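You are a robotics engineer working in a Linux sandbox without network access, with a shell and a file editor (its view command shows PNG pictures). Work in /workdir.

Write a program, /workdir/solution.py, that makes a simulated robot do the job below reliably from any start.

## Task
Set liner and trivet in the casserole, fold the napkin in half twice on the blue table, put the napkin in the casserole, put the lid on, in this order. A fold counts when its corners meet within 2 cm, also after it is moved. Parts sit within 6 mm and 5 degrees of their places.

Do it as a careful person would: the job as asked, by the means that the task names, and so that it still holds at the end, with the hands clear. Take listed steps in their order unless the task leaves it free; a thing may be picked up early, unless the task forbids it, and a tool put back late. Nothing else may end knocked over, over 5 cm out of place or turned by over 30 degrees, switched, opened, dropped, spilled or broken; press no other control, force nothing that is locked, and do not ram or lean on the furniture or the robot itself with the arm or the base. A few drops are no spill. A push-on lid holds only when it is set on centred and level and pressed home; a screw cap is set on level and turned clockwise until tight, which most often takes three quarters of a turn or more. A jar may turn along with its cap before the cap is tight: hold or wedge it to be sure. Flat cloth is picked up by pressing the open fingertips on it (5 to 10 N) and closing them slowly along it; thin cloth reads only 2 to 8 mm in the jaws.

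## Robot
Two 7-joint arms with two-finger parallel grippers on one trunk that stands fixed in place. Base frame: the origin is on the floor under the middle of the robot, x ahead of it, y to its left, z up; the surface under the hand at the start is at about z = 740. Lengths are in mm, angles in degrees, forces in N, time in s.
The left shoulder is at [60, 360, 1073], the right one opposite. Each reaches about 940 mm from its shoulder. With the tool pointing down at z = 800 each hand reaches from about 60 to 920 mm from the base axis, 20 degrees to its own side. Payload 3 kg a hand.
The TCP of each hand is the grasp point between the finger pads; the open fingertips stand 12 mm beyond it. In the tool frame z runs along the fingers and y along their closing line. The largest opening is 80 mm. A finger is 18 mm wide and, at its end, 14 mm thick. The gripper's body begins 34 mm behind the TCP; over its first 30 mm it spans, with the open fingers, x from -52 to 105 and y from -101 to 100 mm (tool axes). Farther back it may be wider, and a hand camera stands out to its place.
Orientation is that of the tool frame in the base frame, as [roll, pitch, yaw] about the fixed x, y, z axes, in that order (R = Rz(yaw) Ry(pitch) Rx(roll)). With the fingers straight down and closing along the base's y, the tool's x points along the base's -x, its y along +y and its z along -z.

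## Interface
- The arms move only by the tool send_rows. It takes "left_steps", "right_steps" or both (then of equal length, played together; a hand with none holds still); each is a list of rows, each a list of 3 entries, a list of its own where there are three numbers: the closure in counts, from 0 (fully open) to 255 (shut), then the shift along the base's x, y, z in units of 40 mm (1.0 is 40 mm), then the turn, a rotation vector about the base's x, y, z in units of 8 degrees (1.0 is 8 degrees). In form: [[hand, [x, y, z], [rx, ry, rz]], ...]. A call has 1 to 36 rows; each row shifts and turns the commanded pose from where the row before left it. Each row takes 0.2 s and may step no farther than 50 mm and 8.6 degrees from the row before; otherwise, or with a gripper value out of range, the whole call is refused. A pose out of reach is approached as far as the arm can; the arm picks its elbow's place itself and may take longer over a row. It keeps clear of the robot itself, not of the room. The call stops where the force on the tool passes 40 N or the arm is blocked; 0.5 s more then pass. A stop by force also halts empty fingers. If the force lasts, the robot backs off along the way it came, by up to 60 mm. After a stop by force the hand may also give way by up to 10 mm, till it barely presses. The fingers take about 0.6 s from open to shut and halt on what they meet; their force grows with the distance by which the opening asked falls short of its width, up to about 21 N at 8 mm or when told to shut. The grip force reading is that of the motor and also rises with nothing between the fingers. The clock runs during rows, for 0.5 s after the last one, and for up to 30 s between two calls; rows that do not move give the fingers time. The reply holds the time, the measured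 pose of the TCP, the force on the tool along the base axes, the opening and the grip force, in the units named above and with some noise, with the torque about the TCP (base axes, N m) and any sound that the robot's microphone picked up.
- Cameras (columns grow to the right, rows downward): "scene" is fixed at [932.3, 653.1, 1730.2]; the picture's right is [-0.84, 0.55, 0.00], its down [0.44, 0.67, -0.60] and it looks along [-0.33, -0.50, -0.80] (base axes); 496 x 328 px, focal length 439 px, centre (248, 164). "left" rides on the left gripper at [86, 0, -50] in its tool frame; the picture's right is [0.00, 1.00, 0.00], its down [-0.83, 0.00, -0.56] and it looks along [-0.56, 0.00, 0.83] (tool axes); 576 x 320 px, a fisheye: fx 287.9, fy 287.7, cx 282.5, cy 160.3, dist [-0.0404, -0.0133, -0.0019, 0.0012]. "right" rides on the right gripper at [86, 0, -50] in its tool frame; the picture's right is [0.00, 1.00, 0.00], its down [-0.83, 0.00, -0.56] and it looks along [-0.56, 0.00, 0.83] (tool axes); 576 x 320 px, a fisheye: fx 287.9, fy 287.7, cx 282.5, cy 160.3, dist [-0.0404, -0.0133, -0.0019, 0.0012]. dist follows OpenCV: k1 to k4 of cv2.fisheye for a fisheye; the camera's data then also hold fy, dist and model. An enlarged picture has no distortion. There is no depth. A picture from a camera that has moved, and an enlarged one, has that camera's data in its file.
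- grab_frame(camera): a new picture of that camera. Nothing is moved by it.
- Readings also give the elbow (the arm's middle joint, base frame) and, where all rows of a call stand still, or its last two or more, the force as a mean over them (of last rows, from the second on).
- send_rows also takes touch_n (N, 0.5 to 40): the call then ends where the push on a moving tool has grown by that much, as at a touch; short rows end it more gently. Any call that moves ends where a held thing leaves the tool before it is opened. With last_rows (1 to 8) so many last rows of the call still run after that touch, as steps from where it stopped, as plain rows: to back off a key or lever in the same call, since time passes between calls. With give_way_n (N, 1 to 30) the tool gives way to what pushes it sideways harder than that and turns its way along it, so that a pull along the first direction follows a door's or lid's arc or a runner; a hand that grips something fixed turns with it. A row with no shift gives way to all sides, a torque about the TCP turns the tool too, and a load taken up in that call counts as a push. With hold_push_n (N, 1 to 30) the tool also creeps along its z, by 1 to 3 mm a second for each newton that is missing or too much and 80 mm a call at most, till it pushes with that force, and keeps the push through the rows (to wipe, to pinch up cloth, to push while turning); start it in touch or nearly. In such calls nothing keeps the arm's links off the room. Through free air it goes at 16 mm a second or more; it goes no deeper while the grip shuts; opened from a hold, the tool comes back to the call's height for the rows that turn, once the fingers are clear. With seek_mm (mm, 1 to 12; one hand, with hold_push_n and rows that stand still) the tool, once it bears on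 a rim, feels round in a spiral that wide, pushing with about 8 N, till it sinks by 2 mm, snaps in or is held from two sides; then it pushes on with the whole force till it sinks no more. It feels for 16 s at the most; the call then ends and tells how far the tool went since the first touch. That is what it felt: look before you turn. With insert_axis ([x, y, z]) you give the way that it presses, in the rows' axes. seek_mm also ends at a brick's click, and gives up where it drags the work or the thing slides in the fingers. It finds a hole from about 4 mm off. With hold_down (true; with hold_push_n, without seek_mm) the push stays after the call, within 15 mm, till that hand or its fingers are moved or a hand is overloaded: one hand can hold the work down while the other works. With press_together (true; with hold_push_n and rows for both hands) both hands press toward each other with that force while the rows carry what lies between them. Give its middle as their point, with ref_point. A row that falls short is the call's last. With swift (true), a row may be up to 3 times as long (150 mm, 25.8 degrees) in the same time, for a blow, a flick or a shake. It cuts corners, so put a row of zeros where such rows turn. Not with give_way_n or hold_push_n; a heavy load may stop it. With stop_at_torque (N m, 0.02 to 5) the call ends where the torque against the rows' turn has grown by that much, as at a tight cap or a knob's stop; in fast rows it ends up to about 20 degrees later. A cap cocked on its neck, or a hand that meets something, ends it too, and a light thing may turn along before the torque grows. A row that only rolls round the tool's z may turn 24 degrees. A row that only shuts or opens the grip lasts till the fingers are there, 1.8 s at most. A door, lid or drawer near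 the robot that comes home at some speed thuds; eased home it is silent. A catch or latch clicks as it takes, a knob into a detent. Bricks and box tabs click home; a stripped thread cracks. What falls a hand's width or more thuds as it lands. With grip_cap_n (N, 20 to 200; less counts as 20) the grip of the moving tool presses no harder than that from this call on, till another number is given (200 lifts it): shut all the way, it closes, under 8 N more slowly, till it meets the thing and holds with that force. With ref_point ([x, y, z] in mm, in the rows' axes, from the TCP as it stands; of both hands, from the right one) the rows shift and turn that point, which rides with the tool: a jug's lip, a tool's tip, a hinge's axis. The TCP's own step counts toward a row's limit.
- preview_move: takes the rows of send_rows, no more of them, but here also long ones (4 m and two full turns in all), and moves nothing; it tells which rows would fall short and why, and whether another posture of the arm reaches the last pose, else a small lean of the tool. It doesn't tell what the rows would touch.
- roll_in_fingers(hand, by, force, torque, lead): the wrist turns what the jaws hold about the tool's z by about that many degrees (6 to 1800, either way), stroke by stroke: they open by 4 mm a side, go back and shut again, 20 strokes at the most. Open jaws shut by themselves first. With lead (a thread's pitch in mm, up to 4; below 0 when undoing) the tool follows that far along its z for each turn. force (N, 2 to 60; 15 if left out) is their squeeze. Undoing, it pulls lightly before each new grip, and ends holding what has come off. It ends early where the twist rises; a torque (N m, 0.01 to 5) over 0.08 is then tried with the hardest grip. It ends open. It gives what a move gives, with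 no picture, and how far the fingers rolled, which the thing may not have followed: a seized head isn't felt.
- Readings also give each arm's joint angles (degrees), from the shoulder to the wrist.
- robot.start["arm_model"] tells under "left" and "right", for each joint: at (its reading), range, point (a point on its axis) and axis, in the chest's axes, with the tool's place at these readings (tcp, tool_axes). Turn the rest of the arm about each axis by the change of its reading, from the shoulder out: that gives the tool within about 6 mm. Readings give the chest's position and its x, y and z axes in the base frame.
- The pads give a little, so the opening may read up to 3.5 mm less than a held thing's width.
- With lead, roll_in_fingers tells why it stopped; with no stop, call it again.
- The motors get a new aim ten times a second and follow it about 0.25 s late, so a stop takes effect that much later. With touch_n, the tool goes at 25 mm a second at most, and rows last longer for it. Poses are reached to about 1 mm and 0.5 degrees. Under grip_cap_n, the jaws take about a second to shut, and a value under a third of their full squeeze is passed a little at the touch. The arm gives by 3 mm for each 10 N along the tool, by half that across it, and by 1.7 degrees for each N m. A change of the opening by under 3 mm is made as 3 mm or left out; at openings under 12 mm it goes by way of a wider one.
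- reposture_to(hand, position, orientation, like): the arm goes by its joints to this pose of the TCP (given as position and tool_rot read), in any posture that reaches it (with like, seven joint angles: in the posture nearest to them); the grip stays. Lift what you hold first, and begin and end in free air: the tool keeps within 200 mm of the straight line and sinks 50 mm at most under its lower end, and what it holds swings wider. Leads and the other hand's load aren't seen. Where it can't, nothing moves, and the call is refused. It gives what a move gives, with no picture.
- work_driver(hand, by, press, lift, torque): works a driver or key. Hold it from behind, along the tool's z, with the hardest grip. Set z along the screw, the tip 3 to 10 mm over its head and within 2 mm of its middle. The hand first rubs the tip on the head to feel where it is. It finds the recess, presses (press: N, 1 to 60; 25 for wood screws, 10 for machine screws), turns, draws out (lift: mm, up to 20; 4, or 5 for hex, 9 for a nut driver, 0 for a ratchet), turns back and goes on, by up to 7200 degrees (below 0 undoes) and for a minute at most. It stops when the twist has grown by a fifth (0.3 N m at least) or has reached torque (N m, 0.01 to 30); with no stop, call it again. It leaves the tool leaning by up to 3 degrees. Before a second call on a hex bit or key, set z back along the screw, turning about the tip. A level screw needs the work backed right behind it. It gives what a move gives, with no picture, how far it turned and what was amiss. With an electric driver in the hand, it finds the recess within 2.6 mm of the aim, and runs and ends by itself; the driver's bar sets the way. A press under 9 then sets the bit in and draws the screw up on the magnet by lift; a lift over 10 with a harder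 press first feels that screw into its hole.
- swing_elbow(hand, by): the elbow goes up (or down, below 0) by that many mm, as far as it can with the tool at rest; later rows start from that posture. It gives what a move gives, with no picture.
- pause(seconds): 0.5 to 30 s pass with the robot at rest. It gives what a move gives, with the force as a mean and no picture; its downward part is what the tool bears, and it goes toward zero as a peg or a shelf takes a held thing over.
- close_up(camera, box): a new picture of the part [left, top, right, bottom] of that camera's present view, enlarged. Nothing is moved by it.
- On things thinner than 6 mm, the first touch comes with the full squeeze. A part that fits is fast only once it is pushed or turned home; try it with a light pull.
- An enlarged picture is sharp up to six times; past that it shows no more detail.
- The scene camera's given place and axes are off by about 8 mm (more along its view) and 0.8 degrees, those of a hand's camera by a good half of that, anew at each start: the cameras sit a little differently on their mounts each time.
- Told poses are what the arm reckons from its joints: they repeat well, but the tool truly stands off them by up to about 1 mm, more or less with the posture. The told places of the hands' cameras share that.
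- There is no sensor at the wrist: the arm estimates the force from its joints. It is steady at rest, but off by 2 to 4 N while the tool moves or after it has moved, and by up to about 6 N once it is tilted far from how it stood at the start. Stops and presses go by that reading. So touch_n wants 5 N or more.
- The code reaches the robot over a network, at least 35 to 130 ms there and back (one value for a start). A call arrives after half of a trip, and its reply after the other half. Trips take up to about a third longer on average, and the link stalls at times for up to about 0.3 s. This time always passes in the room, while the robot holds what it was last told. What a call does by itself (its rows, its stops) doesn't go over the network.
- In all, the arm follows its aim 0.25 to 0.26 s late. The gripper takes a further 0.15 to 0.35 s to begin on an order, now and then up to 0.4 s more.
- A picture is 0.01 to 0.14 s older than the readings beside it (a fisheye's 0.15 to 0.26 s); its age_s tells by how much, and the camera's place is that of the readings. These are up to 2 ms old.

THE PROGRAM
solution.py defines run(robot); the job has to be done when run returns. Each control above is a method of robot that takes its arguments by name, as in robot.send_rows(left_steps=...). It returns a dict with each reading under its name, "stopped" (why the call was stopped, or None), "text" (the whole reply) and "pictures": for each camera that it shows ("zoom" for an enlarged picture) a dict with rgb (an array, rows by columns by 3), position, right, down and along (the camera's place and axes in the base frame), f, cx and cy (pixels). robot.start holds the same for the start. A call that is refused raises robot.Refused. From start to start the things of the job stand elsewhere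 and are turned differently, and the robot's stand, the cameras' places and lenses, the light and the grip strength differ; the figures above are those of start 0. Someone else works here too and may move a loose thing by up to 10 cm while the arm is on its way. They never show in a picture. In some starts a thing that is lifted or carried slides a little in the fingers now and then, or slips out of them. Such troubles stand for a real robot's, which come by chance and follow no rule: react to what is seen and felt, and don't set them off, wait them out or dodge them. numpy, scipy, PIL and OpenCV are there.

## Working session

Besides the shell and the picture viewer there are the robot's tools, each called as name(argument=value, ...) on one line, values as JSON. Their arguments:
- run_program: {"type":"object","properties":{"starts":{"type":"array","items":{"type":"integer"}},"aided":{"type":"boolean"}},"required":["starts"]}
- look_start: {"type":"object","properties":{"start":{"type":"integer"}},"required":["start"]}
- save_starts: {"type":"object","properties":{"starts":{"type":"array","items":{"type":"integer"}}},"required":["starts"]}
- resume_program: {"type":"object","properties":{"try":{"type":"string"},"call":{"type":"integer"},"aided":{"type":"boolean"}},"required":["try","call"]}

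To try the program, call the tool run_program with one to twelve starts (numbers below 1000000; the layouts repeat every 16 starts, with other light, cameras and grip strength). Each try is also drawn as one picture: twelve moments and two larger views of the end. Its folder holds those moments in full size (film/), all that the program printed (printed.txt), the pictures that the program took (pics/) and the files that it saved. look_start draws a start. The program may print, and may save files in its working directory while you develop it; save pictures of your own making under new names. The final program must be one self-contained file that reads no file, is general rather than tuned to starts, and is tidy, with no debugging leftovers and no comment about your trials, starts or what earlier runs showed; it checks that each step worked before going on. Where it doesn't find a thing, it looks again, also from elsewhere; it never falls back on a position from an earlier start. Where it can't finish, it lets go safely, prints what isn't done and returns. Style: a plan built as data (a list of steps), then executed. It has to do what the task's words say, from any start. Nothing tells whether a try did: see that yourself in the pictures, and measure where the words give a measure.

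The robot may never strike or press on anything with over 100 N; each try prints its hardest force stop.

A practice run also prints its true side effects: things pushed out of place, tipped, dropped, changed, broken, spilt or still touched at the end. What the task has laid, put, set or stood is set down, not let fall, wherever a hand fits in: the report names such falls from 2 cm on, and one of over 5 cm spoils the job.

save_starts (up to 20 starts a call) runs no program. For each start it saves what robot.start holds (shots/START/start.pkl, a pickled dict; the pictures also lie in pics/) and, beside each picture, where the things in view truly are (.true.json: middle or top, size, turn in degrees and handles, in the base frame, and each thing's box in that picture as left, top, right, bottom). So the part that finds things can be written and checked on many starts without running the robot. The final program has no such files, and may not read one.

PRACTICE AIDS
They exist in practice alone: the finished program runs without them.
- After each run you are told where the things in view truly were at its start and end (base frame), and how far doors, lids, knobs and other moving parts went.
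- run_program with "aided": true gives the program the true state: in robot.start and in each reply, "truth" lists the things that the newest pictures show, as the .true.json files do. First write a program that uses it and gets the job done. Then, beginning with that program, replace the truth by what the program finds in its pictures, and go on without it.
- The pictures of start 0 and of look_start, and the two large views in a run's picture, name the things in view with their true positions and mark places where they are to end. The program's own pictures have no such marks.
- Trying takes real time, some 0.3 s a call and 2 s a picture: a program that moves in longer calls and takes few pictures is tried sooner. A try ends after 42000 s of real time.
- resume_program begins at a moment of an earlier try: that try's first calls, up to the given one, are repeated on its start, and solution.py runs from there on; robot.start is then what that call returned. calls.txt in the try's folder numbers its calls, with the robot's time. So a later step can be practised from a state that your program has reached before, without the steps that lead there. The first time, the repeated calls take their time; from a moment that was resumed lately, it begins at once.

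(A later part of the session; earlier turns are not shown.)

```bash
cd /workdir/dev; cat src/d_job.py
```

```text
# ---------------------------------------------------------------- rigid parts

CARRY_Z = CLEAR_Z - 15

# The hand's place from the middle of a level rim, its orientation there, and that to carry the part in.
Grip = namedtuple('Grip', 'offset rot carrying')


def rim_grips(around, yaw, tilt, radius, depth):
    """Grips on a rim, given for the left hand."""
    def grips(hand, centre):
        side = SIDE[hand]
        for angle in (0, 25, -25, 50, -50, 75, -75):
            offset = heading(side * around + angle) * radius - UP * depth
            yield Grip(offset, tool(side * yaw + angle, 0, side * tilt), tool(side * yaw))
    return grips


def knob_grips(hand, centre):
    """Grips on the lid's knob, with the wrist leaning ever more toward the shoulder."""
    for lean in range(20, 42, 2):
        rot = tool(bearing(centre - shoulder(hand)) - 180 * SIDE[hand], -lean)
        yield Grip(UP * 27, rot, rot)


# How a part is set in: into what, the height of its rim once it is seated, the rim that shows
# it to be so, the grips to choose from, the jaws' opening before, on and after the part, and how
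# far it may still be above its seat when the hand lets go. The liner and the trivet leave no
# room for a finger beside them, so the outer fingertip stops over the rim below. The trivet
# hangs tilted for that, with its far side close to the liner's floor.
Setting = namedtuple('Setting', 'part into seat mark grips opening held release drop')
LINER_IN = Setting(LINER, CASSEROLE, TABLE_Z + 62, LINER, rim_grips(180, -90, 0, 108.5, 8.5), 33, (1, 6), 12, 25)
TRIVET_IN = Setting(TRIVET, LINER, TABLE_Z + 32, TRIVET, rim_grips(90, 0, 12, 102, 2.5), 33, (1, 6), 17, 32)
LID_ON = Setting(LID, LINER, TABLE_Z + 64, KNOB, knob_grips, 70, (33, 42), 70, 7)


class Setter:
    """Picks up a round part and sets it in or on the casserole."""

    def __init__(self, arms, eyes, setting):
        self.arms, self.eyes, self.setting, self.part = arms, eyes, setting, setting.part
        self.hand = self.home = self.place = self.grip = self.in_hand = self.left_at = None

    def run(self):
        if self.left_at is not None and apart(self.left_at, self.place) < CASSEROLE.radius + self.part.radius + 20:
            if self.seated():
                return
            self.retrieve()
        self.place = self.eyes.locate_rim(self.setting.into)
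        self.choose_grip()
        self.approach(Ring(self.home))
        if not self.still_there():
            raise Trouble(f'the {self.part.name} has been moved')
        self.take(Ring(self.home))
        try:
            self.lift()
            self.lower(self.align())
        except Trouble:
            self.put_back()
            raise
        finally:
            self.let_go()
        if not self.seated():
            raise Trouble(f'the {self.part.name} is not seated')

    def retrieve(self):
        """Takes the part back to the table if it has come to lie on the casserole or to lean on it."""
        ring = self.eyes.locate_fallen(self.hand, self.part, self.left_at, self.place)
        if ring is not None:
            self.grip = self.free_grip(ring)
            if self.grip is None:
                raise Trouble(f'the fingers cannot get at the fallen {self.part.name}')
            self.approach(ring)
            self.take(ring)
            try:
                self.lift()
                self.put_back()
            finally:
                self.let_go()

    def holds(self):
        least, most = self.setting.held
        return least < self.arms.width(self.hand) < most

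    def expected_ring(self):
        position, rot = self.arms.pose(self.hand)
        return Ring(position + rot @ self.in_hand.centre, rot @ self.in_hand.normal)

    def note_ring(self, ring):
        position, rot = self.arms.pose(self.hand)
        self.in_hand = Ring((ring.centre - position) @ rot, ring.normal @ rot)

    def pose_on(self, ring, grip):
        lie = swing(UP, ring.normal)
        return ring.centre + lie @ grip.offset, lie @ grip.rot

    def free_grip(self, ring):
        """A grip that is clear of the table and the casserole's rim, and within reach at ring and at home."""
        best, best_clearance = None, -np.inf
        for grip in self.setting.grips(self.hand, self.home):
            poses = [self.pose_on(where, grip) for where in (ring, Ring(self.home))]
            tips = poses[0][0] - UP * FINGERTIP
            clear = tips[2] > self.place[2] or abs(apart(tips, self.place) - LINER.radius) > 40
            clearance = min(tips[2] - TABLE_Z, 22)
            if clear and clearance > best_clearance + 1 and all(reach_left(self.hand, *pose) > 12 for pose in poses):
                best, best_clearance = grip, clearance
        return best

    def choose_grip(self):
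        """Finds the part on the table and a grip on it for the nearer hand."""
        for _ in range(3):
            self.home = self.eyes.locate_rim(self.part)
            self.hand = nearer_hand(self.home)
            self.grip = self.free_grip(Ring(self.home))
            if self.grip is not None:
                return
            self.draw_near(self.home)
        raise Trouble(f'the {self.part.name} is out of reach')

    def draw_near(self, centre):
        """Slides the part toward the shoulder, with the fingertips pressed on its near side."""
        arms, hand = self.arms, self.hand
        home = bearing(shoulder(hand) - centre)
        ways = [50 * heading(home + angle) for angle in (0, 20, -20, 40, -40, 60, -60)]
        shift = max(ways, key=lambda way: min(apart(centre + way, self.eyes.places[CASSEROLE]), 265))
        spot = centre + unit(shift) * (self.part.radius - 35)
        rot = tool(home + 180 - 180 * SIDE[hand], -20)
        arms.make_way(hand, spot)
        arms.travel(hand, at(spot, CLEAR_Z), rot, 30)
        arms.move(hand, spot + UP * 50)
        if arms.feel_down(hand, centre[2] + 5, 2.5):
            arms.drag(hand, shift, 9)
        arms.raise_to(hand, centre[2] + 70, 10)
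        self.eyes.places[self.part] = centre + shift

    def approach(self, ring):
        position, rot = self.pose_on(ring, self.grip)
        above = position + ring.normal * 55
        self.arms.make_way(self.hand, ring.centre)
        self.arms.travel(self.hand, at(above, max(CLEAR_Z, above[2] + 60)), rot, self.setting.opening)
        self.arms.move(self.hand, above, rot)

    def still_there(self):
        now = find_level_rim(self.eyes.views([self.hand])[0], self.part, self.home, support=0.15)
        return (now is not None and apart(now, self.home) < 8) or self.eyes.seen_twice(self.part, self.home)

    def take(self, ring):
        arms, hand, (position, _) = self.arms, self.hand, self.pose_on(ring, self.grip)
        arms.feel_to(hand, position)
        if np.linalg.norm(arms.pose(hand)[0] - position) > 3.5:
            raise Trouble(f'the fingers landed on the {self.part.name}')
        arms.grip([hand], 0)
        if not self.holds():
            raise Trouble(f'the fingers missed the {self.part.name}')
        self.note_ring(ring)

    def lift(self):
        z = self.arms.pose(self.hand)[0][2]
        self.arms.raise_to(self.hand, z + 30, 5)
        self.arms.raise_to(self.hand, max(z + 100, CARRY_Z), 12)

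    def bring(self, goal):
        """Moves the hand so that the part's rim comes to goal."""
        (position, rot), ring = self.arms.pose(self.hand), self.expected_ring()
        correction = swing(ring.normal, goal.normal)
        self.arms.move(self.hand, goal.centre + correction @ (position - ring.centre), correction @ rot, 8)

    def align(self):
        """Holds the part right over its place, as seen by the other hand."""
        place, carrying = self.place, self.grip.carrying
        normal = carrying @ self.in_hand.normal
        sag = self.part.radius * np.linalg.norm(normal[:2])
        goal = Ring(place + UP * (20 + sag) + normal * self.part.height, normal)
        self.arms.make_way(self.hand, place)
        if not self.holds():
            raise Trouble(f'the {self.part.name} has slipped out')
        self.arms.move(self.hand, goal.centre - carrying @ self.in_hand.centre, carrying, 20)
        for _ in range(4):
            views = self.eyes.look_from_side(other(self.hand), (goal.centre + place) / 2)
            foot, _ = match_outline(views[0], CASSEROLE_FOOT, Ring(at(place, TABLE_Z + 5)), 110)
            if apart(foot.centre, place) > 9:
                raise Trouble('the casserole has been moved')
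            ring, support = fit_loose_rim(views, self.part, self.expected_ring())
            if support < 0.35 or not self.holds():
                raise Trouble(f'the {self.part.name} is not where the hand should hold it')
            self.note_ring(ring)
            self.bring(goal)
            if np.linalg.norm(ring.centre - goal.centre) < 3 and np.linalg.norm(ring.normal - normal) < 0.025:
                return goal
        raise Trouble(f'the {self.part.name} keeps sliding in the fingers')

    def lower(self, ring):
        """Lowers the part till it touches down or a fingertip is just above the rim below."""
        seated = self.setting.seat + self.arms.pose(self.hand)[0][2] - ring.centre[2]
        if not self.arms.feel_down(self.hand, seated + self.setting.drop + 6):
            self.arms.feel_down(self.hand, max(seated - 10, self.place[2] + FINGERTIP + 2.5), 1.5)
        if self.holds() and self.expected_ring().centre[2] > self.setting.seat + self.setting.drop:
            raise Trouble(f'the {self.part.name} caught on the way down')

    def let_go(self):
        """Eases off what the fingers have touched, opens them and lifts the hand."""
        arms, hand = self.arms, self.hand
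        self.left_at = self.expected_ring().centre
        self.eyes.places[self.part] = at(self.left_at, self.home[2])
        eased = arms.pose(hand)[0] + UP
        for _ in range(3):
            arms.move(hand, eased, step=4)
            if not arms.grip([hand], self.setting.release):
                break
        arms.raise_to(hand, eased[2] + 30, 8)
        arms.raise_to(hand, CLEAR_Z)

    def put_back(self):
        """Lowers the part, if it is still held, to where it stood on the table."""
        if self.holds():
            arms, hand, (position, rot) = self.arms, self.hand, self.pose_on(Ring(self.home), self.grip)
            arms.raise_to(hand, CARRY_Z, 10)
            arms.move(hand, at(position, arms.pose(hand)[0][2]), rot, 20)
            arms.feel_down(hand, position[2] - 3, 3)

    def seated(self):
        """Looks whether the part sits level and centred in its seat."""
        eyes, mark, hand = self.eyes, self.setting.mark, nearer_hand(self.place)
        seat = at(self.place, self.setting.seat + mark.height - self.part.height)
        view = eyes.look_down(hand, seat, 330, -60 * SIDE[hand])
        ring, support = fit_level_rim(view, mark, seat)
        if support < 0.5 or apart(ring.centre, seat) > 5 or (self.part is TRIVET and count_holes(view, seat) < 9):
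            return False
        eyes.top[self.part], eyes.places[self.part] = self.setting.seat, at(ring.centre, self.setting.seat)
        eyes.places[CASSEROLE] = at(seat, eyes.top[CASSEROLE])
        return True


# ---------------------------------------------------------------- the napkin

HAND_BODY = np.array([[x, y, -34] for x in (-52, 35) for y in (-101, -50, 0, 50, 101)]
                     + [[x, y, -34] for x in (70, 105) for y in (-45, 0, 45)], float)
TOUCH_Z = CLOTH_Z + FINGERTIP
TRIVET_FLOOR = TRIVET_IN.seat - 15


def rectangle(line, width, behind, ahead):
    return np.array([heading(line) * u + heading(line + 90) * v
                     for u in np.linspace(-width / 2, width / 2, 7) for v in np.linspace(-behind, ahead, 5)])


# The least that each hand's jaws read with all layers between them, and the most if these lie flat.
Layers = namedtuple('Layers', 'left right most')
TWO_PINCHED = Layers(1.2, 1.2, 3.5)
FOUR_PINCHED = Layers(1.4, 2.1, 7.2)
FOUR_SCOOPED = Layers(1.4, 2.45, 7.2)

# A fold pinches up the cloth's middle line with both hands, lifts it till the halves hang side
# by side, and draws it down along the table. A Fold holds the cloth's width and length before
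# it, the hands' place at the pinch, where they aim from the cloth's middle (along the line and
# ahead), the jaws' openings to try there, the push and the layers that it gathers, the hands' way
# down and the room that the cloth takes meanwhile, both about the spot where it comes to lie,
# and the hands' next place.
Fold = namedtuple('Fold', 'size pinch aim openings push layers way step footprint then')
FIRST_PINCH = Pair(0, 0, TOUCH_Z, 90, 170)
SECOND_PINCH = Pair(0, 0, TOUCH_Z, 135, 100, 8)
FIRST_END = Pair(0, 0, TOUCH_Z + 5, 45, 166).shifted(45)
SECOND_END = Pair(0, 0, TOUCH_Z + 12, 100, 98, 8, 22).shifted(45)
FIRST_FOLD = Fold((260, 260), FIRST_PINCH, (0, 1), (38, 35, 33), 8, TWO_PINCHED,
                  [FIRST_END.shifted(-162, 126), FIRST_END], 10,
                  rectangle(FIRST_END.line, 262, 116, 66), SECOND_PINCH)
SECOND_FOLD = Fold((130, 260), SECOND_PINCH, (2.5, -2), (37, 33, 37, 41), 10, FOUR_PINCHED,
                   [SECOND_END.shifted(*key) for key in ((-192, 118), (-102, 84), (-32, 18), (0, 0))], 7,
                   rectangle(SECOND_END.line, 134, 136, 100), SECOND_END.shifted(10, tilt=0))

# A ridge that leaves less of the cloth's length beside it has pleats in it.
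CLEAN_SPAN = 203.0

# The elbows are swung out while the hands work side by side, which keeps the wrists apart.
SWIVEL = {'left': 65, 'right': 30}
RIDGE_LIFT = 24.0
SCOOP_TILT = 10.0

# How far a fingertip is slipped under the folded napkin and how high it lifts the crease, try by try.
SCOOPS = [(15, 11), (19, 15), (12, 8)]

# The hands' way into the casserole, as (ahead, up, tilt) from the trivet's middle. The hem is let
# down behind the casserole and drawn in over its rim, so that all layers trail and none turns under.
OVER_THE_RIM = [(-146, 178, 24), (-146, 128, 24), (-90, 126, 22), (-55, 102, 18), (-25, 68, 15),
                (0, 47, 15), (23, 34, 15), (45, 25, 15)]


class Folder:
    """Folds the napkin and lays it in the casserole, with both hands."""

    def __init__(self, arms, eyes):
        self.arms, self.eyes = arms, eyes
        self.openings = {fold.size: cycle(fold.openings) for fold in (FIRST_FOLD, SECOND_FOLD)}
        self.aims = {fold.size: at(fold.aim, 0) for fold in (FIRST_FOLD, SECOND_FOLD)}
        self.scoops = cycle(SCOOPS)
        self.lifted_for = None
        self.stowed_at = None

    def room(self, spots, footprint, poses):
        """For each spot, the least margin that cloth and hands have about it."""
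        casserole, lid = self.eyes.places[CASSEROLE], self.eyes.places[LID]
        cloth = spots[:, None] + footprint
        margins = [apart(cloth, casserole).min(1) - CASSEROLE.radius, apart(cloth, lid).min(1) - LID.radius,
                   cloth[..., 0].min(1) - self.eyes.table_edge + 15]
        for hand, (position, rot) in poses:
            body = spots[:, None] + position + HAND_BODY @ rot.T
            margins += [reach_left(hand, spots + position, rot),
                        np.where(body[..., 2] < TABLE_Z + 72, apart(body, casserole) - CASSEROLE.radius, np.inf).min(1),
                        np.where(body[..., 2] < TABLE_Z + 56, apart(body, lid) - 20, np.inf).min(1)]
        return np.min(margins, axis=0)

    def free_spot(self, fold, near):
        spots = grid(np.array([600.0, 0, 0]), 400, 5).reshape(-1, 3)
        poses = [pose for pair in (*fold.way, fold.then) for pose in pair.poses().items()]
        return spots[np.argmax(np.minimum(self.room(spots, fold.footprint, poses), 35) - 0.03 * apart(spots, near))]

    def with_room(self, pair, height=400):
        """The cloth's outline, after sliding it to where both hands can get at it if need be."""
        for _ in range(3):
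            cloth = self.eyes.locate_cloth(pair.line, height)
            footprint = rectangle(cloth.line, cloth.width - 20, cloth.length / 2 - 10, cloth.length / 2 - 10)
            shifts = np.array([heading(cloth.line + 90 * k) * d for d in (0, *range(30, 120, 5)) for k in range(4)])
            room = self.room(at(cloth.centre, 0) + shifts, footprint, pair._replace(line=cloth.line).poses().items())
            shift = shifts[np.argmax(np.minimum(room, 18) - 0.02 * apart(shifts, [0, 0]))]
            if room[0] > 8 or not shift.any():
                return cloth
            self.slide(cloth, shift)
        raise Trouble('there is no room for the hands at the napkin')

    def slide(self, cloth, shift):
        """Draws the cloth over the table by pressing two fingertips on its leading edge."""
        arms, way, hand = self.arms, unit(shift), nearer_hand(cloth.centre)
        along = abs(way @ heading(cloth.line)) > 0.7
        spot = cloth.centre + way * ((cloth.width if along else cloth.length) / 2 - 30)
        rot = tool(cloth.line - 90 * (not along) - 180 * (hand == 'left' and along))
        arms.make_way(hand, spot)
        arms.travel(hand, at(spot, CLEAR_Z), rot, 80)
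        arms.move(hand, at(spot, TOUCH_Z + 5), rot, 12)
        arms.drag(hand, shift, 6)
        arms.raise_to(hand, TOUCH_Z + 45, 10)
        self.eyes.places[NAPKIN] = cloth.centre + shift

    def come_down(self, pair, opening):
        """Brings the hands together high up, and down to pair."""
        wide = pair._replace(gap=260, z=CLEAR_Z, tilt=0)
        closer = pair._replace(gap=max(pair.gap, 150), z=TABLE_Z + 95)
        for hand in sorted(HANDS, key=lambda hand: apart(self.arms.pose(hand)[0], pair)):
            self.arms.travel(hand, *uncramped(hand, *wide.poses()[hand]), opening, SWIVEL[hand])
        self.arms.move_all(closer.poses(), 12)
        self.arms.move_pair([closer, pair._replace(z=TABLE_Z + 60), pair], 6)

    def still_there(self, cloth):
        """Whether the cloth lies under the fingers as it was seen from above, or was seen so twice."""
        view, position = self.eyes.views(['right'])[0], self.arms.pose('right')[0]
        behind, ahead = cloth_ends(view, position, cloth.line)
        outside, _ = cloth_ends(view, position, cloth.line - 90)
        along, forward, _ = (position - cloth.centre) @ turn(UP, cloth.line)
        as_seen = (abs(ahead - behind + 2 * forward) < 9 and abs(behind + ahead - cloth.length) < 30
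                   and abs(outside - along - cloth.width / 2) < 10)
        return as_seen or self.eyes.seen_twice(NAPKIN, cloth.centre)

    def holds(self, layers):
        """Whether both hands have all layers flat between their jaws."""
        return all(getattr(layers, hand) < self.arms.width(hand) < layers.most for hand in HANDS)

    def ends(self, line):
        """How far the cloth reaches behind and ahead of the fingers, at each hand."""
        return np.transpose([cloth_ends(view, self.arms.pose(hand)[0], line)
                             for hand, view in zip(HANDS, self.eyes.views(HANDS))])

    def pinch(self, pair, fold, opening):
        """Gathers the cloth between the fingertips, lifts the ridge and checks it."""
        self.arms.slide_jaws([opening] * 8, hold_push_n=fold.push)
        self.arms.slide_jaws([*range(opening - 4, 12, -4), 0, 0, 0], hold_push_n=fold.push)
        self.arms.move_pair([pair, pair.shifted(up=RIDGE_LIFT)], 4)
        behind, ahead = self.ends(pair.line)
        uneven = max(ahead - behind, key=abs)
        if not self.holds(fold.layers) or abs(uneven) > 14 or min(behind + ahead) < CLEAN_SPAN:
            self.aims[fold.size][1] += 2.5 * np.sign(uneven) * (abs(uneven) > 14)
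            self.smooth_out(pair, fold, opening)
            raise Trouble('the pinch did not gather all layers evenly')

    def smooth_out(self, pair, fold, opening):
        """Lowers the ridge and spreads it flat with the fingertips pressed on it."""
        self.arms.move_pair([pair.shifted(up=RIDGE_LIFT), pair.shifted(up=4)], 4)
        self.arms.slide_jaws([0] * 6, hold_push_n=fold.push)
        self.arms.slide_jaws(range(14, opening + 6, 4), hold_push_n=fold.push)
        self.arms.slide_jaws([opening + 4] * 3, UP * 16)

    def carry(self, keys, step):
        """Takes the held cloth through keys; where the arms cannot, they lower it as far as it goes."""
        try:
            self.arms.move_pair(keys, step)
        except Trouble:
            poses = {hand: self.arms.pose(hand) for hand in HANDS}
            low = {hand: (at(position, min(position[2], TOUCH_Z + 12)), rot) for hand, (position, rot) in poses.items()}
            self.arms.follow(self.arms.line_to(low, 5), touch_n=6)
            raise

    def release(self, pair, opening=30):
        """Opens the jaws and takes the hands up and away from the crease."""
        self.arms.grip(HANDS, opening)
        off = pair.shifted(opening / 2, 40)
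        self.arms.move_pair([pair, off])
        self.arms.move_pair([off, off._replace(z=CLEAR_Z, tilt=0, gap=pair.gap + 100)], 25)

    def folded(self, fold):
        return self.eyes.locate_cloth(fold.then.line).measures(130, fold.size[0])

    def fold(self, fold):
        if self.lifted_for is fold and self.folded(fold):
            return
        cloth = self.with_room(fold.pinch)
        if not cloth.measures(*fold.size):
            raise Trouble('the napkin does not lie as it should for this fold')
        spot = self.free_spot(fold, cloth.centre)
        pair = fold.pinch.about(cloth.centre + turn(UP, cloth.line) @ self.aims[fold.size])._replace(line=cloth.line)
        opening = next(self.openings[fold.size])
        self.come_down(pair.shifted(up=6), opening)
        if not self.still_there(cloth):
            raise Trouble('the napkin has been moved')
        self.pinch(pair, fold, opening)
        self.lifted_for, self.eyes.places[NAPKIN] = fold, at(spot, CLOTH_Z)
        way = [key.about(spot) for key in fold.way]
        held = pair.shifted(up=RIDGE_LIFT, gap=way[0].gap)
        self.carry([held, held._replace(z=TOUCH_Z + 132), way[0]], 10)
        self.carry(way, fold.step)
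        self.release(way[-1])
        if not self.folded(fold):
            raise Trouble('the corners do not meet')

    def scoop(self, cloth):
        """Slips a fingertip of each hand under the folded napkin's crease and grips it."""
        ahead = heading(cloth.line + 90)
        sine, cosine = np.sin(np.radians(SCOOP_TILT)), np.cos(np.radians(SCOOP_TILT))
        closing, fingers = ahead * cosine - UP * sine, -ahead * sine - UP * cosine
        crease = at(cloth.centre + ahead * cloth.length / 2, CLOTH_Z + 14 * sine)

        def front_tip_at(forward, up, opening):
            position = crease + ahead * forward + UP * up - closing * opening / 2 - fingers * FINGERTIP
            return Pair(*position, cloth.line, SECOND_END.gap, SECOND_END.lean, SCOOP_TILT)

        depth, lift = next(self.scoops)
        before, under, shut = front_tip_at(6, 0, 60), front_tip_at(-depth, lift, 60), front_tip_at(-depth - 8, lift, 4)
        self.come_down(before, 60)
        self.arms.move_pair([before, front_tip_at(-5, 0, 60), under], 3)
        self.arms.slide_jaws([*range(54, 11, -6), 0, 0], np.subtract(shut[:3], under[:3]))
        self.arms.slide_jaws([0] * 3)
        if not self.holds(FOUR_SCOOPED):
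            self.release(shut)
            raise Trouble('the fingers did not get the whole crease')
        return shut

    def bring_over_casserole(self, pair):
        """Carries the napkin to hang over the casserole; gives the hands' place at the trivet's middle."""
        place, high = self.eyes.places[LINER], TRIVET_FLOOR + FINGERTIP + 185
        hanging = pair.shifted(-70, tilt=0, z=high)
        self.carry([pair, pair.shifted(-10, 20), hanging._replace(z=TABLE_Z + 145), hanging], 10)
        for _ in range(3):
            middle = Pair(*place[:2], TRIVET_FLOOR + FINGERTIP, facing(place), pair.gap, pair.lean)
            above = middle.shifted(-68, z=high, tilt=10)
            self.carry([hanging, above], 15)
            now = find_level_rim(self.eyes.views(['right'])[0], LINER, place, support=0.3)
            if now is None or apart(now, place) < 6:
                break
            hanging, place = above, now
        return middle, above

    def lay_in_casserole(self):
        self.eyes.locate_rim(LINER)
        cloth = self.with_room(SECOND_FOLD.then, 300)
        if not cloth.measures(130, 130):
            raise Trouble('the napkin does not lie folded')
        middle, above = self.bring_over_casserole(self.scoop(cloth))
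        way = [middle.shifted(ahead, up, tilt=tilt) for ahead, up, tilt in OVER_THE_RIM]
        self.carry([above, *way], 7)
        self.stowed_at = middle
        self.eyes.top[NAPKIN] = TRIVET_FLOOR + 8
        self.eyes.places[NAPKIN] = at(middle, self.eyes.top[NAPKIN])
        self.release(way[-1], 22)

    def stow(self):
        if self.stowed_at is None:
            self.lay_in_casserole()
        cloth = self.eyes.locate_cloth(self.stowed_at.line, 330)
        if apart(cloth.centre, self.stowed_at) > 25 or not cloth.measures(130, 130):
            raise Trouble('the napkin does not lie folded in the casserole')


# ---------------------------------------------------------------- the plan

class Job:
    """The actions that the plan's steps name."""

    def __init__(self, robot):
        self.arms = Arms(robot)
        self.eyes = Eyes(self.arms)
        self.folder = Folder(self.arms, self.eyes)
        self.setters = {}

    def find(self, *parts):
        self.eyes.survey(*parts)

    def calibrate(self, hand):
        self.eyes.calibrate(hand)

    def set_in(self, setting):
        self.setters.setdefault(setting.part, Setter(self.arms, self.eyes, setting)).run()

    def fold(self, fold):
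        self.folder.fold(fold)

    def stow(self):
        self.folder.stow()

    def clear_hands(self):
        """Lets go of whatever the fingers are on and lifts both hands clear."""
        shut = [hand for hand in HANDS if self.arms.width(hand) < 25]
        if shut:
            self.arms.grip(shut, 30)
        low = {hand: self.arms.pose(hand) for hand in HANDS if self.arms.pose(hand)[0][2] < CLEAR_Z - 5}
        if low:
            self.arms.follow(self.arms.line_to({h: (at(p, CLEAR_Z), rot) for h, (p, rot) in low.items()}, 12))

    def park(self):
        for hand in HANDS:
            self.arms.park(hand)


Step = namedtuple('Step', 'title action arguments tries')
PLAN = [
    Step('find the things', Job.find, (CASSEROLE, LINER, TRIVET, LID, NAPKIN), 2),
    Step('calibrate the left camera', Job.calibrate, ('left',), 4),
    Step('calibrate the right camera', Job.calibrate, ('right',), 4),
    Step('set the liner in the casserole', Job.set_in, (LINER_IN,), 6),
    Step('set the trivet in the liner', Job.set_in, (TRIVET_IN,), 6),
    Step('fold the napkin in half', Job.fold, (FIRST_FOLD,), 6),
    Step('fold the napkin in half again', Job.fold, (SECOND_FOLD,), 10),
    Step('put the napkin in the casserole', Job.stow, (), 7),
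    Step('put the lid on', Job.set_in, (LID_ON,), 6),
]
WIND_UP = Step('take the hands away', Job.park, (), 2)


def carry_out(job, step):
    """Tries a step till it has worked; an unusable picture counts as a failed try."""
    for _ in range(step.tries):
        try:
            step.action(job, *step.arguments)
            return True
        except (Trouble, job.arms.robot.Refused, IndexError, ValueError) as trouble:
            print(f'{step.title}: {trouble}')
            job.clear_hands()
    return False


def run(robot):
    job, to_do = Job(robot), list(PLAN)
    while to_do and carry_out(job, to_do[0]):
        to_do.pop(0)
    carry_out(job, WIND_UP)
    print('Not done: ' + '; '.join(step.title for step in to_do) if to_do else 'Done.')
```

```bash
cd /workdir/dev; cat src/a_motion.py src/c_eyes.py
```

```text
"""Line a casserole with liner and trivet, fold a napkin twice, lay it in and put the lid on.

Lengths are in mm and angles in degrees, in the robot's base frame.
"""
from collections import namedtuple
from itertools import cycle

import cv2
import numpy as np
from scipy import ndimage
from scipy.optimize import least_squares
from scipy.spatial.transform import Rotation

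HANDS = ('left', 'right')
SIDE = {'left': 1, 'right': -1}
TABLE_Z = 740.0
CLEAR_Z = 900.0
FINGERTIP = 12.0
UP = np.array([0.0, 0.0, 1.0])
TOOL_DOWN = np.diag([-1.0, 1.0, -1.0])
PARKING = {'left': np.array([320.0, 480.0, 1080.0]), 'right': np.array([340.0, -400.0, 1080.0])}

# How the joints change as the upper arm swings the elbow outward while the tool stays.
ELBOW_OUT = np.array([-0.9, 0.5, 1.0, 0.0, -0.7, 0.0, 0.5])


class Trouble(Exception):
    """A step did not go as it should."""


# ---------------------------------------------------------------- geometry

def turn(axis, angle):
    return Rotation.from_rotvec(np.asarray(axis, float) * angle, degrees=True).as_matrix()


def heading(angle):
    return np.array([np.cos(np.radians(angle)), np.sin(np.radians(angle)), 0.0])


def bearing(vector):
    return np.degrees(np.arctan2(vector[1], vector[0]))


def at(point, z):
    return np.array([point[0], point[1], z], float)


def unit(vector):
    return vector / np.linalg.norm(vector)


def swing(a, b):
    """The smallest turn that takes the direction a to the direction b."""
    axis = np.cross(a, b)
    sine = np.linalg.norm(axis)
    return turn(axis / (sine + 1e-12), np.degrees(np.arctan2(sine, a @ b)))


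def apart(a, b):
    """Distance in the table's plane."""
    return np.linalg.norm(np.asarray(a)[..., :2] - np.asarray(b)[..., :2], axis=-1)


def tool(yaw, lean=0.0, tilt=0.0):
    """Fingers down; lean moves the wrist to the camera's side, tilt along the closing line."""
    return turn(UP, yaw) @ turn([1, 0, 0], -tilt) @ turn([0, 1, 0], -lean) @ TOOL_DOWN


def yaw_of(hand, rot):
    """The tool's yaw, within the range that this hand's wrist can turn through."""
    middle = -SIDE[hand] * 65
    return middle + (bearing(rot[:, 1]) - 90 - middle + 180) % 360 - 180


def other(hand):
    return 'left' if hand == 'right' else 'right'


def nearer_hand(point):
    return 'left' if point[1] > 0 else 'right'


def shoulder(hand):
    return np.array([60.0, SIDE[hand] * 360.0, 1073.0])


def facing(point):
    """The line along which the two hands stand side by side at point with the arms well apart."""
    return 90 + np.mean([bearing(point - shoulder(hand)) for hand in HANDS])


def reach_left(hand, position, rot):
    """How much farther the arm could stretch with the tool in this pose."""
    axis = rot[:, 2]
    arm = position - 207 * axis - shoulder(hand)
    along = arm @ axis
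    across = np.sqrt((arm ** 2).sum(-1) - along ** 2) - 88
    return 715 - np.hypot(along, across)


def uncramped(hand, position, rot):
    """The pose, moved out from the shoulder if the arm would be tightly folded in it."""
    outward = unit(at(position - shoulder(hand), 0))
    return position + outward * max(reach_left(hand, position, rot) - 360, 0), rot


class Pair(namedtuple('Pair', 'x y z line gap lean tilt', defaults=[0, 0])):
    """Both hands back to back on one crease.

    line is the bearing from the right hand to the left one. Cloth is drawn toward
    line + 90, and tilt lets the wrists lead that way.
    """

    @property
    def ahead(self):
        return heading(self.line + 90)

    def shifted(self, ahead=0.0, up=0.0, **changes):
        x, y, z = np.array(self[:3]) + self.ahead * ahead + UP * up
        return self._replace(x=x, y=y, z=z)._replace(**changes)

    def about(self, spot):
        return self._replace(x=self.x + spot[0], y=self.y + spot[1])

    def poses(self):
        half = heading(self.line) * self.gap / 2
        return {'left': (np.array(self[:3]) + half, tool(self.line - 180, self.lean, -self.tilt)),
                'right': (np.array(self[:3]) - half, tool(self.line, self.lean, self.tilt))}


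# ---------------------------------------------------------------- motion

class Arms:
    """Moves the hands by poses and tells where a move did not end as asked."""

    def __init__(self, robot):
        self.robot = robot
        self.state = robot.start
        self.closure = dict.fromkeys(HANDS, 0)

    def pose(self, hand):
        rot = Rotation.from_euler('xyz', self.state[hand + '_tool_rot'], degrees=True)
        return np.array(self.state[hand + '_position'], float), rot.as_matrix()

    def width(self, hand):
        return self.state[hand + '_grip_width']

    def set_opening(self, hand, opening):
        self.closure[hand] = int(round(255 * (1 - opening / 80)))

    def send(self, rows, **options):
        self.state = self.robot.send_rows(**{h + '_steps': r for h, r in rows.items()}, **options)
        return self.state['stopped']

    def still_row(self, hand):
        return [self.closure[hand], [0, 0, 0], [0, 0, 0]]

    def grip(self, hands, opening):
        for hand in hands:
            self.set_opening(hand, opening)
        return self.send({hand: [self.still_row(hand)] * 5 for hand in hands})

    def miss(self, entry):
        """How far the hands are from the poses of entry, a degree counting as 1.5 mm."""
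        misses = []
        for hand, (position, rot) in entry.items():
            now, now_rot = self.pose(hand)
            twist = np.degrees(Rotation.from_matrix(rot @ now_rot.T).magnitude())
            misses += [np.linalg.norm(position - now), 1.5 * twist]
        return max(misses)

    def rows_through(self, path):
        rows = {}
        for hand in path[0]:
            poses = [self.pose(hand)] + [entry[hand] for entry in path]
            rows[hand] = []
            for (p0, r0), (p1, r1) in zip(poses, poses[1:]):
                spin = Rotation.from_matrix(r1 @ r0.T).as_rotvec(degrees=True)
                count = int(max(np.linalg.norm(p1 - p0) / 49, np.linalg.norm(spin) / 8.5)) + 1
                row = [self.closure[hand], ((p1 - p0) / 40 / count).tolist(), (spin / 8 / count).tolist()]
                rows[hand] += [row] * count
        length = max(map(len, rows.values()))
        return {hand: (r + [self.still_row(hand)] * length)[:min(length, 36)] for hand, r in rows.items()}

    def follow(self, path, **options):
        """Plays the entries {hand: pose} of path, one a row; returns why it stopped, if it did."""
        shortfalls = 0
        while path:
            part = path[:34]
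            stopped = self.send(self.rows_through(part), **options)
            if stopped and 'other arm' not in stopped:
                return stopped
            misses = [self.miss(entry) for entry in part]
            if misses[-1] < 4.5:
                path = path[34:]
                continue
            shortfalls += 1
            if shortfalls > 9:
                return 'a hand cannot get to its pose'
            path = path[min(np.argmin(misses) + shortfalls // 3, len(part) - 1):]
        return None

    def line_to(self, goals, step):
        legs, count = {}, 1
        for hand, (position, rot) in goals.items():
            start, start_rot = self.pose(hand)
            yaw = yaw_of(hand, rot) - yaw_of(hand, start_rot)
            rest = Rotation.from_matrix(turn(UP, -yaw) @ rot @ start_rot.T).as_rotvec(degrees=True)
            legs[hand] = start, start_rot, position - start, yaw, rest
            count = max(count, np.linalg.norm(position - start) / step,
                        (abs(yaw) + np.linalg.norm(rest)) / 8)
        return [{hand: (start + shift * s, turn(UP, yaw * s) @ turn(rest, s) @ start_rot)
                 for hand, (start, start_rot, shift, yaw, rest) in legs.items()}
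                for s in np.linspace(0, 1, int(np.ceil(count)) + 1)[1:]]

    def move_all(self, goals, step):
        stopped = self.follow(self.line_to(goals, step))
        if stopped:
            raise Trouble(stopped)

    def move(self, hand, position, rot=None, step=30.0):
        self.move_all({hand: (position, self.pose(hand)[1] if rot is None else rot)}, step)

    def travel(self, hand, position, rot, opening, swivel=0):
        """Takes an empty hand up and through free air to a pose, with the elbow up and swung out by swivel."""
        self.raise_to(hand, CLEAR_Z)
        if abs(self.width(hand) - opening) > 3:
            self.grip([hand], opening)
        slew = -SIDE[hand] * bearing(position - shoulder(hand))
        like = np.array([slew, 15, 0, 100, 0, 65, slew + SIDE[hand] * yaw_of(hand, rot)]) + swivel * ELBOW_OUT
        try:
            self.state = self.robot.reposture_to(
                hand=hand, position=position.tolist(), like=like.tolist(),
                orientation=Rotation.from_matrix(rot).as_euler('xyz', degrees=True).tolist())
        except self.robot.Refused:
            self.follow(self.line_to({hand: (position, rot)}, 45))

    def raise_to(self, hand, z, step=20.0):
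        position = self.pose(hand)[0]
        if position[2] < z - 1:
            self.move(hand, at(position, z), step=step)

    def feel_to(self, hand, position, step=4.0):
        """Moves the hand gently; tells whether it touched something on the way."""
        return bool(self.follow(self.line_to({hand: (position, self.pose(hand)[1])}, step), touch_n=6))

    def feel_down(self, hand, z, step=4.0):
        return self.feel_to(hand, at(self.pose(hand)[0], z), step)

    def drag(self, hand, shift, push):
        """Presses the fingertips on what is right under them and shifts them sideways."""
        count = round(np.linalg.norm(shift) / 5)
        row = [self.closure[hand], (shift / 40 / count).tolist(), [0, 0, 0]]
        self.send({hand: [self.still_row(hand)] * 6 + [row] * count}, hold_push_n=push)

    def move_pair(self, keys, step=8.0):
        """Takes both hands through the given Pairs, the first of which is where they stand."""
        path = []
        for a, b in zip(keys, keys[1:]):
            change = np.subtract(b, a)
            arc = np.radians(abs(change[3])) * a.gap / 2
            count = max(1, (np.linalg.norm(change[:3]) + arc) / step, np.abs(change[[3, 5, 6]]).sum() / 4)
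            path += [Pair(*(np.array(a) + change * s)).poses()
                     for s in np.linspace(0, 1, int(np.ceil(count)) + 1)[1:]]
        stopped = self.follow(path)
        if stopped:
            raise Trouble(stopped)

    def slide_jaws(self, openings, shift=(0, 0, 0), **options):
        """Takes the jaws of both hands through these openings, one a row, while the hands shift."""
        rows = {hand: [] for hand in HANDS}
        for opening in openings:
            for hand in HANDS:
                self.set_opening(hand, opening)
                rows[hand].append([self.closure[hand], (np.divide(shift, 40 * len(openings))).tolist(), [0, 0, 0]])
        self.send(rows, **options)

    def park(self, hand):
        if np.linalg.norm(self.pose(hand)[0] - PARKING[hand]) > 20:
            self.travel(hand, PARKING[hand], tool(0), 80)

    def make_way(self, hand, spot):
        """Parks the other hand if it is near the spot that this one is going to."""
        if apart(self.pose(other(hand))[0], spot) < 450:
            self.park(other(hand))


# ---------------------------------------------------------------- looking

CAMERA = np.array([86.0, 0.0, -50.0])
LOOKING_LEAN = -27.0
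SURVEY = [(hand, np.array([x, SIDE[hand] * y, TABLE_Z]))
          for x, y in ((570, 330), (830, 100), (450, 80), (820, 380), (450, 380)) for hand in HANDS]

# Where the left camera aims from the napkin's middle, from what height and with what yaw.
CALIBRATION_VIEWS = [((0, 130, 0), 440, 0), ((0, 0, 0), 350, 0), ((-110, 0, 0), 400, -85),
                     ((0, 130, 0), 440, -170), ((0, 0, 0), 340, -170)]

# Where the left camera stands to look at a part that the other hand holds, and at one that has fallen.
SIDE_VIEWS = [(-100, 280, 260), (130, 250, 300)]
FALLEN_VIEWS = [(-140, 20, 330), (50, 160, 330)]


def mirrored(vector, hand):
    """A vector given for the left hand, for either."""
    return np.multiply(vector, [1.0, SIDE[hand], 1.0])


class Eyes:
    """Finds things with the hand cameras and remembers where they were last seen."""

    def __init__(self, arms):
        self.arms = arms
        self.gains = {}
        self.mount = {hand: np.zeros(6) for hand in HANDS}
        self.top = {part: TABLE_Z + part.height for part in (CASSEROLE, LINER, TRIVET, LID, NAPKIN)}
        self.places = {}
        self.doubted = {}
        self.table_edge = None

    def views(self, hands):
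        self.arms.robot.pause(seconds=0.5)
        views = []
        for hand in hands:
            picture = self.arms.robot.grab_frame(camera=hand)['pictures'][hand]
            if hand not in self.gains:
                self.gains[hand] = colour_gains(picture['rgb'])
            views.append(View(picture, self.gains[hand], self.mount[hand]))
        return views

    def look(self, hand, target, offset, yaw):
        """Looks at target from target + offset, or from as near to there as the arm gets."""
        homeward = unit(at(shoulder(hand) - target - offset, 0))
        for pull in range(0, 400, 20):
            eye = target + offset + pull * homeward
            rot = swing(-UP, unit(target - eye)) @ tool(yaw, LOOKING_LEAN)
            position = eye - rot @ CAMERA
            if reach_left(hand, position, rot) > 20:
                break
        self.arms.travel(hand, position, rot, 80)
        return self.views([hand])[0]

    def look_down(self, hand, target, height, yaw=0.0):
        self.arms.make_way(hand, target)
        return self.look(hand, target, UP * height, yaw)

    def look_from_side(self, hand, target):
        return [self.look(hand, target, mirrored(offset, hand), -90 * SIDE[hand]) for offset in SIDE_VIEWS]

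    def survey(self, *parts):
        """Looks over the table from one spot after another till these things are found."""
        best = dict.fromkeys(parts, 0.5)
        for hand, spot in SURVEY:
            view = self.look_down(hand, spot, 450)
            for part in parts:
                near = at(spot, self.top[part])
                if part is NAPKIN:
                    points, cloth = cloth_area(view, near, 440, 3)
                    place, share = points[cloth].sum(0) / max(cloth.sum(), 1), cloth.sum() / 1000
                else:
                    (place, _), share = match_outline(view, part, Ring(near), 440)
                if share > best[part]:
                    best[part], self.places[part] = share, place
            if min(best.values()) > 0.75:
                return
        for part in parts:
            if part not in self.places:
                raise Trouble(f'the {part.name} is not to be seen')

    def locate(self, part, measure):
        """Measures a thing from right above it; looks around if it is not where it was.

        measure(hand, near) gives the thing's middle, or None, and what else it found.
        """
        for _ in range(4):
            if part not in self.places:
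                self.survey(part)
            near = self.places.pop(part)
            centre, found = measure(nearer_hand(near), near)
            if centre is not None:
                self.places[part] = centre
                if apart(centre, near) < 30:
                    return found
        raise Trouble(f'the {part.name} is not to be found')

    def locate_rim(self, part):
        def measure(hand, near):
            centre = find_level_rim(self.look_down(hand, near, 330, -60 * SIDE[hand]), part, near)
            return centre, centre
        return self.locate(part, measure)

    def locate_fallen(self, hand, part, near, prop):
        """The rim of a part that has fallen at near and rests on the thing at prop, or else None."""
        target = at(near, prop[2])
        self.arms.make_way(hand, target)
        views = [self.look(hand, target, mirrored(offset, hand), -60 * SIDE[hand]) for offset in FALLEN_VIEWS]
        ring = find_fallen_rim(views, part, near, prop)
        return ring if ring is not None and ring.centre[2] > TABLE_Z + part.height + 6 else None

    def locate_cloth(self, line, height=400):
        def measure(hand, near):
            view = self.look_down(hand, near, height, line - 180 * (hand == 'left'))
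            if self.table_edge is None:
                self.table_edge = table_edge(view, near)
            cloth = find_cloth(view, near, line)
            return cloth and cloth.centre, cloth
        return self.locate(NAPKIN, measure)

    def seen_twice(self, part, centre):
        """Notes a place that a close look did not bear out; tells whether it was the same last time."""
        last, self.doubted[part] = self.doubted.get(part), centre
        return last is not None and apart(last, centre) < 3

    def calibrate(self, hand):
        """Finds how the hand's camera really sits from several views of the flat napkin."""
        near = self.locate_cloth(90).centre
        views = [self.look_down(hand, near + mirrored(aim, hand), height, yaw * SIDE[hand])
                 for aim, height, yaw in CALIBRATION_VIEWS]
        mount, scatter = fit_mount(views, near)
        if scatter > 0.9:
            raise Trouble(f'the views of the {hand} camera disagree')
        self.mount[hand] = mount
```

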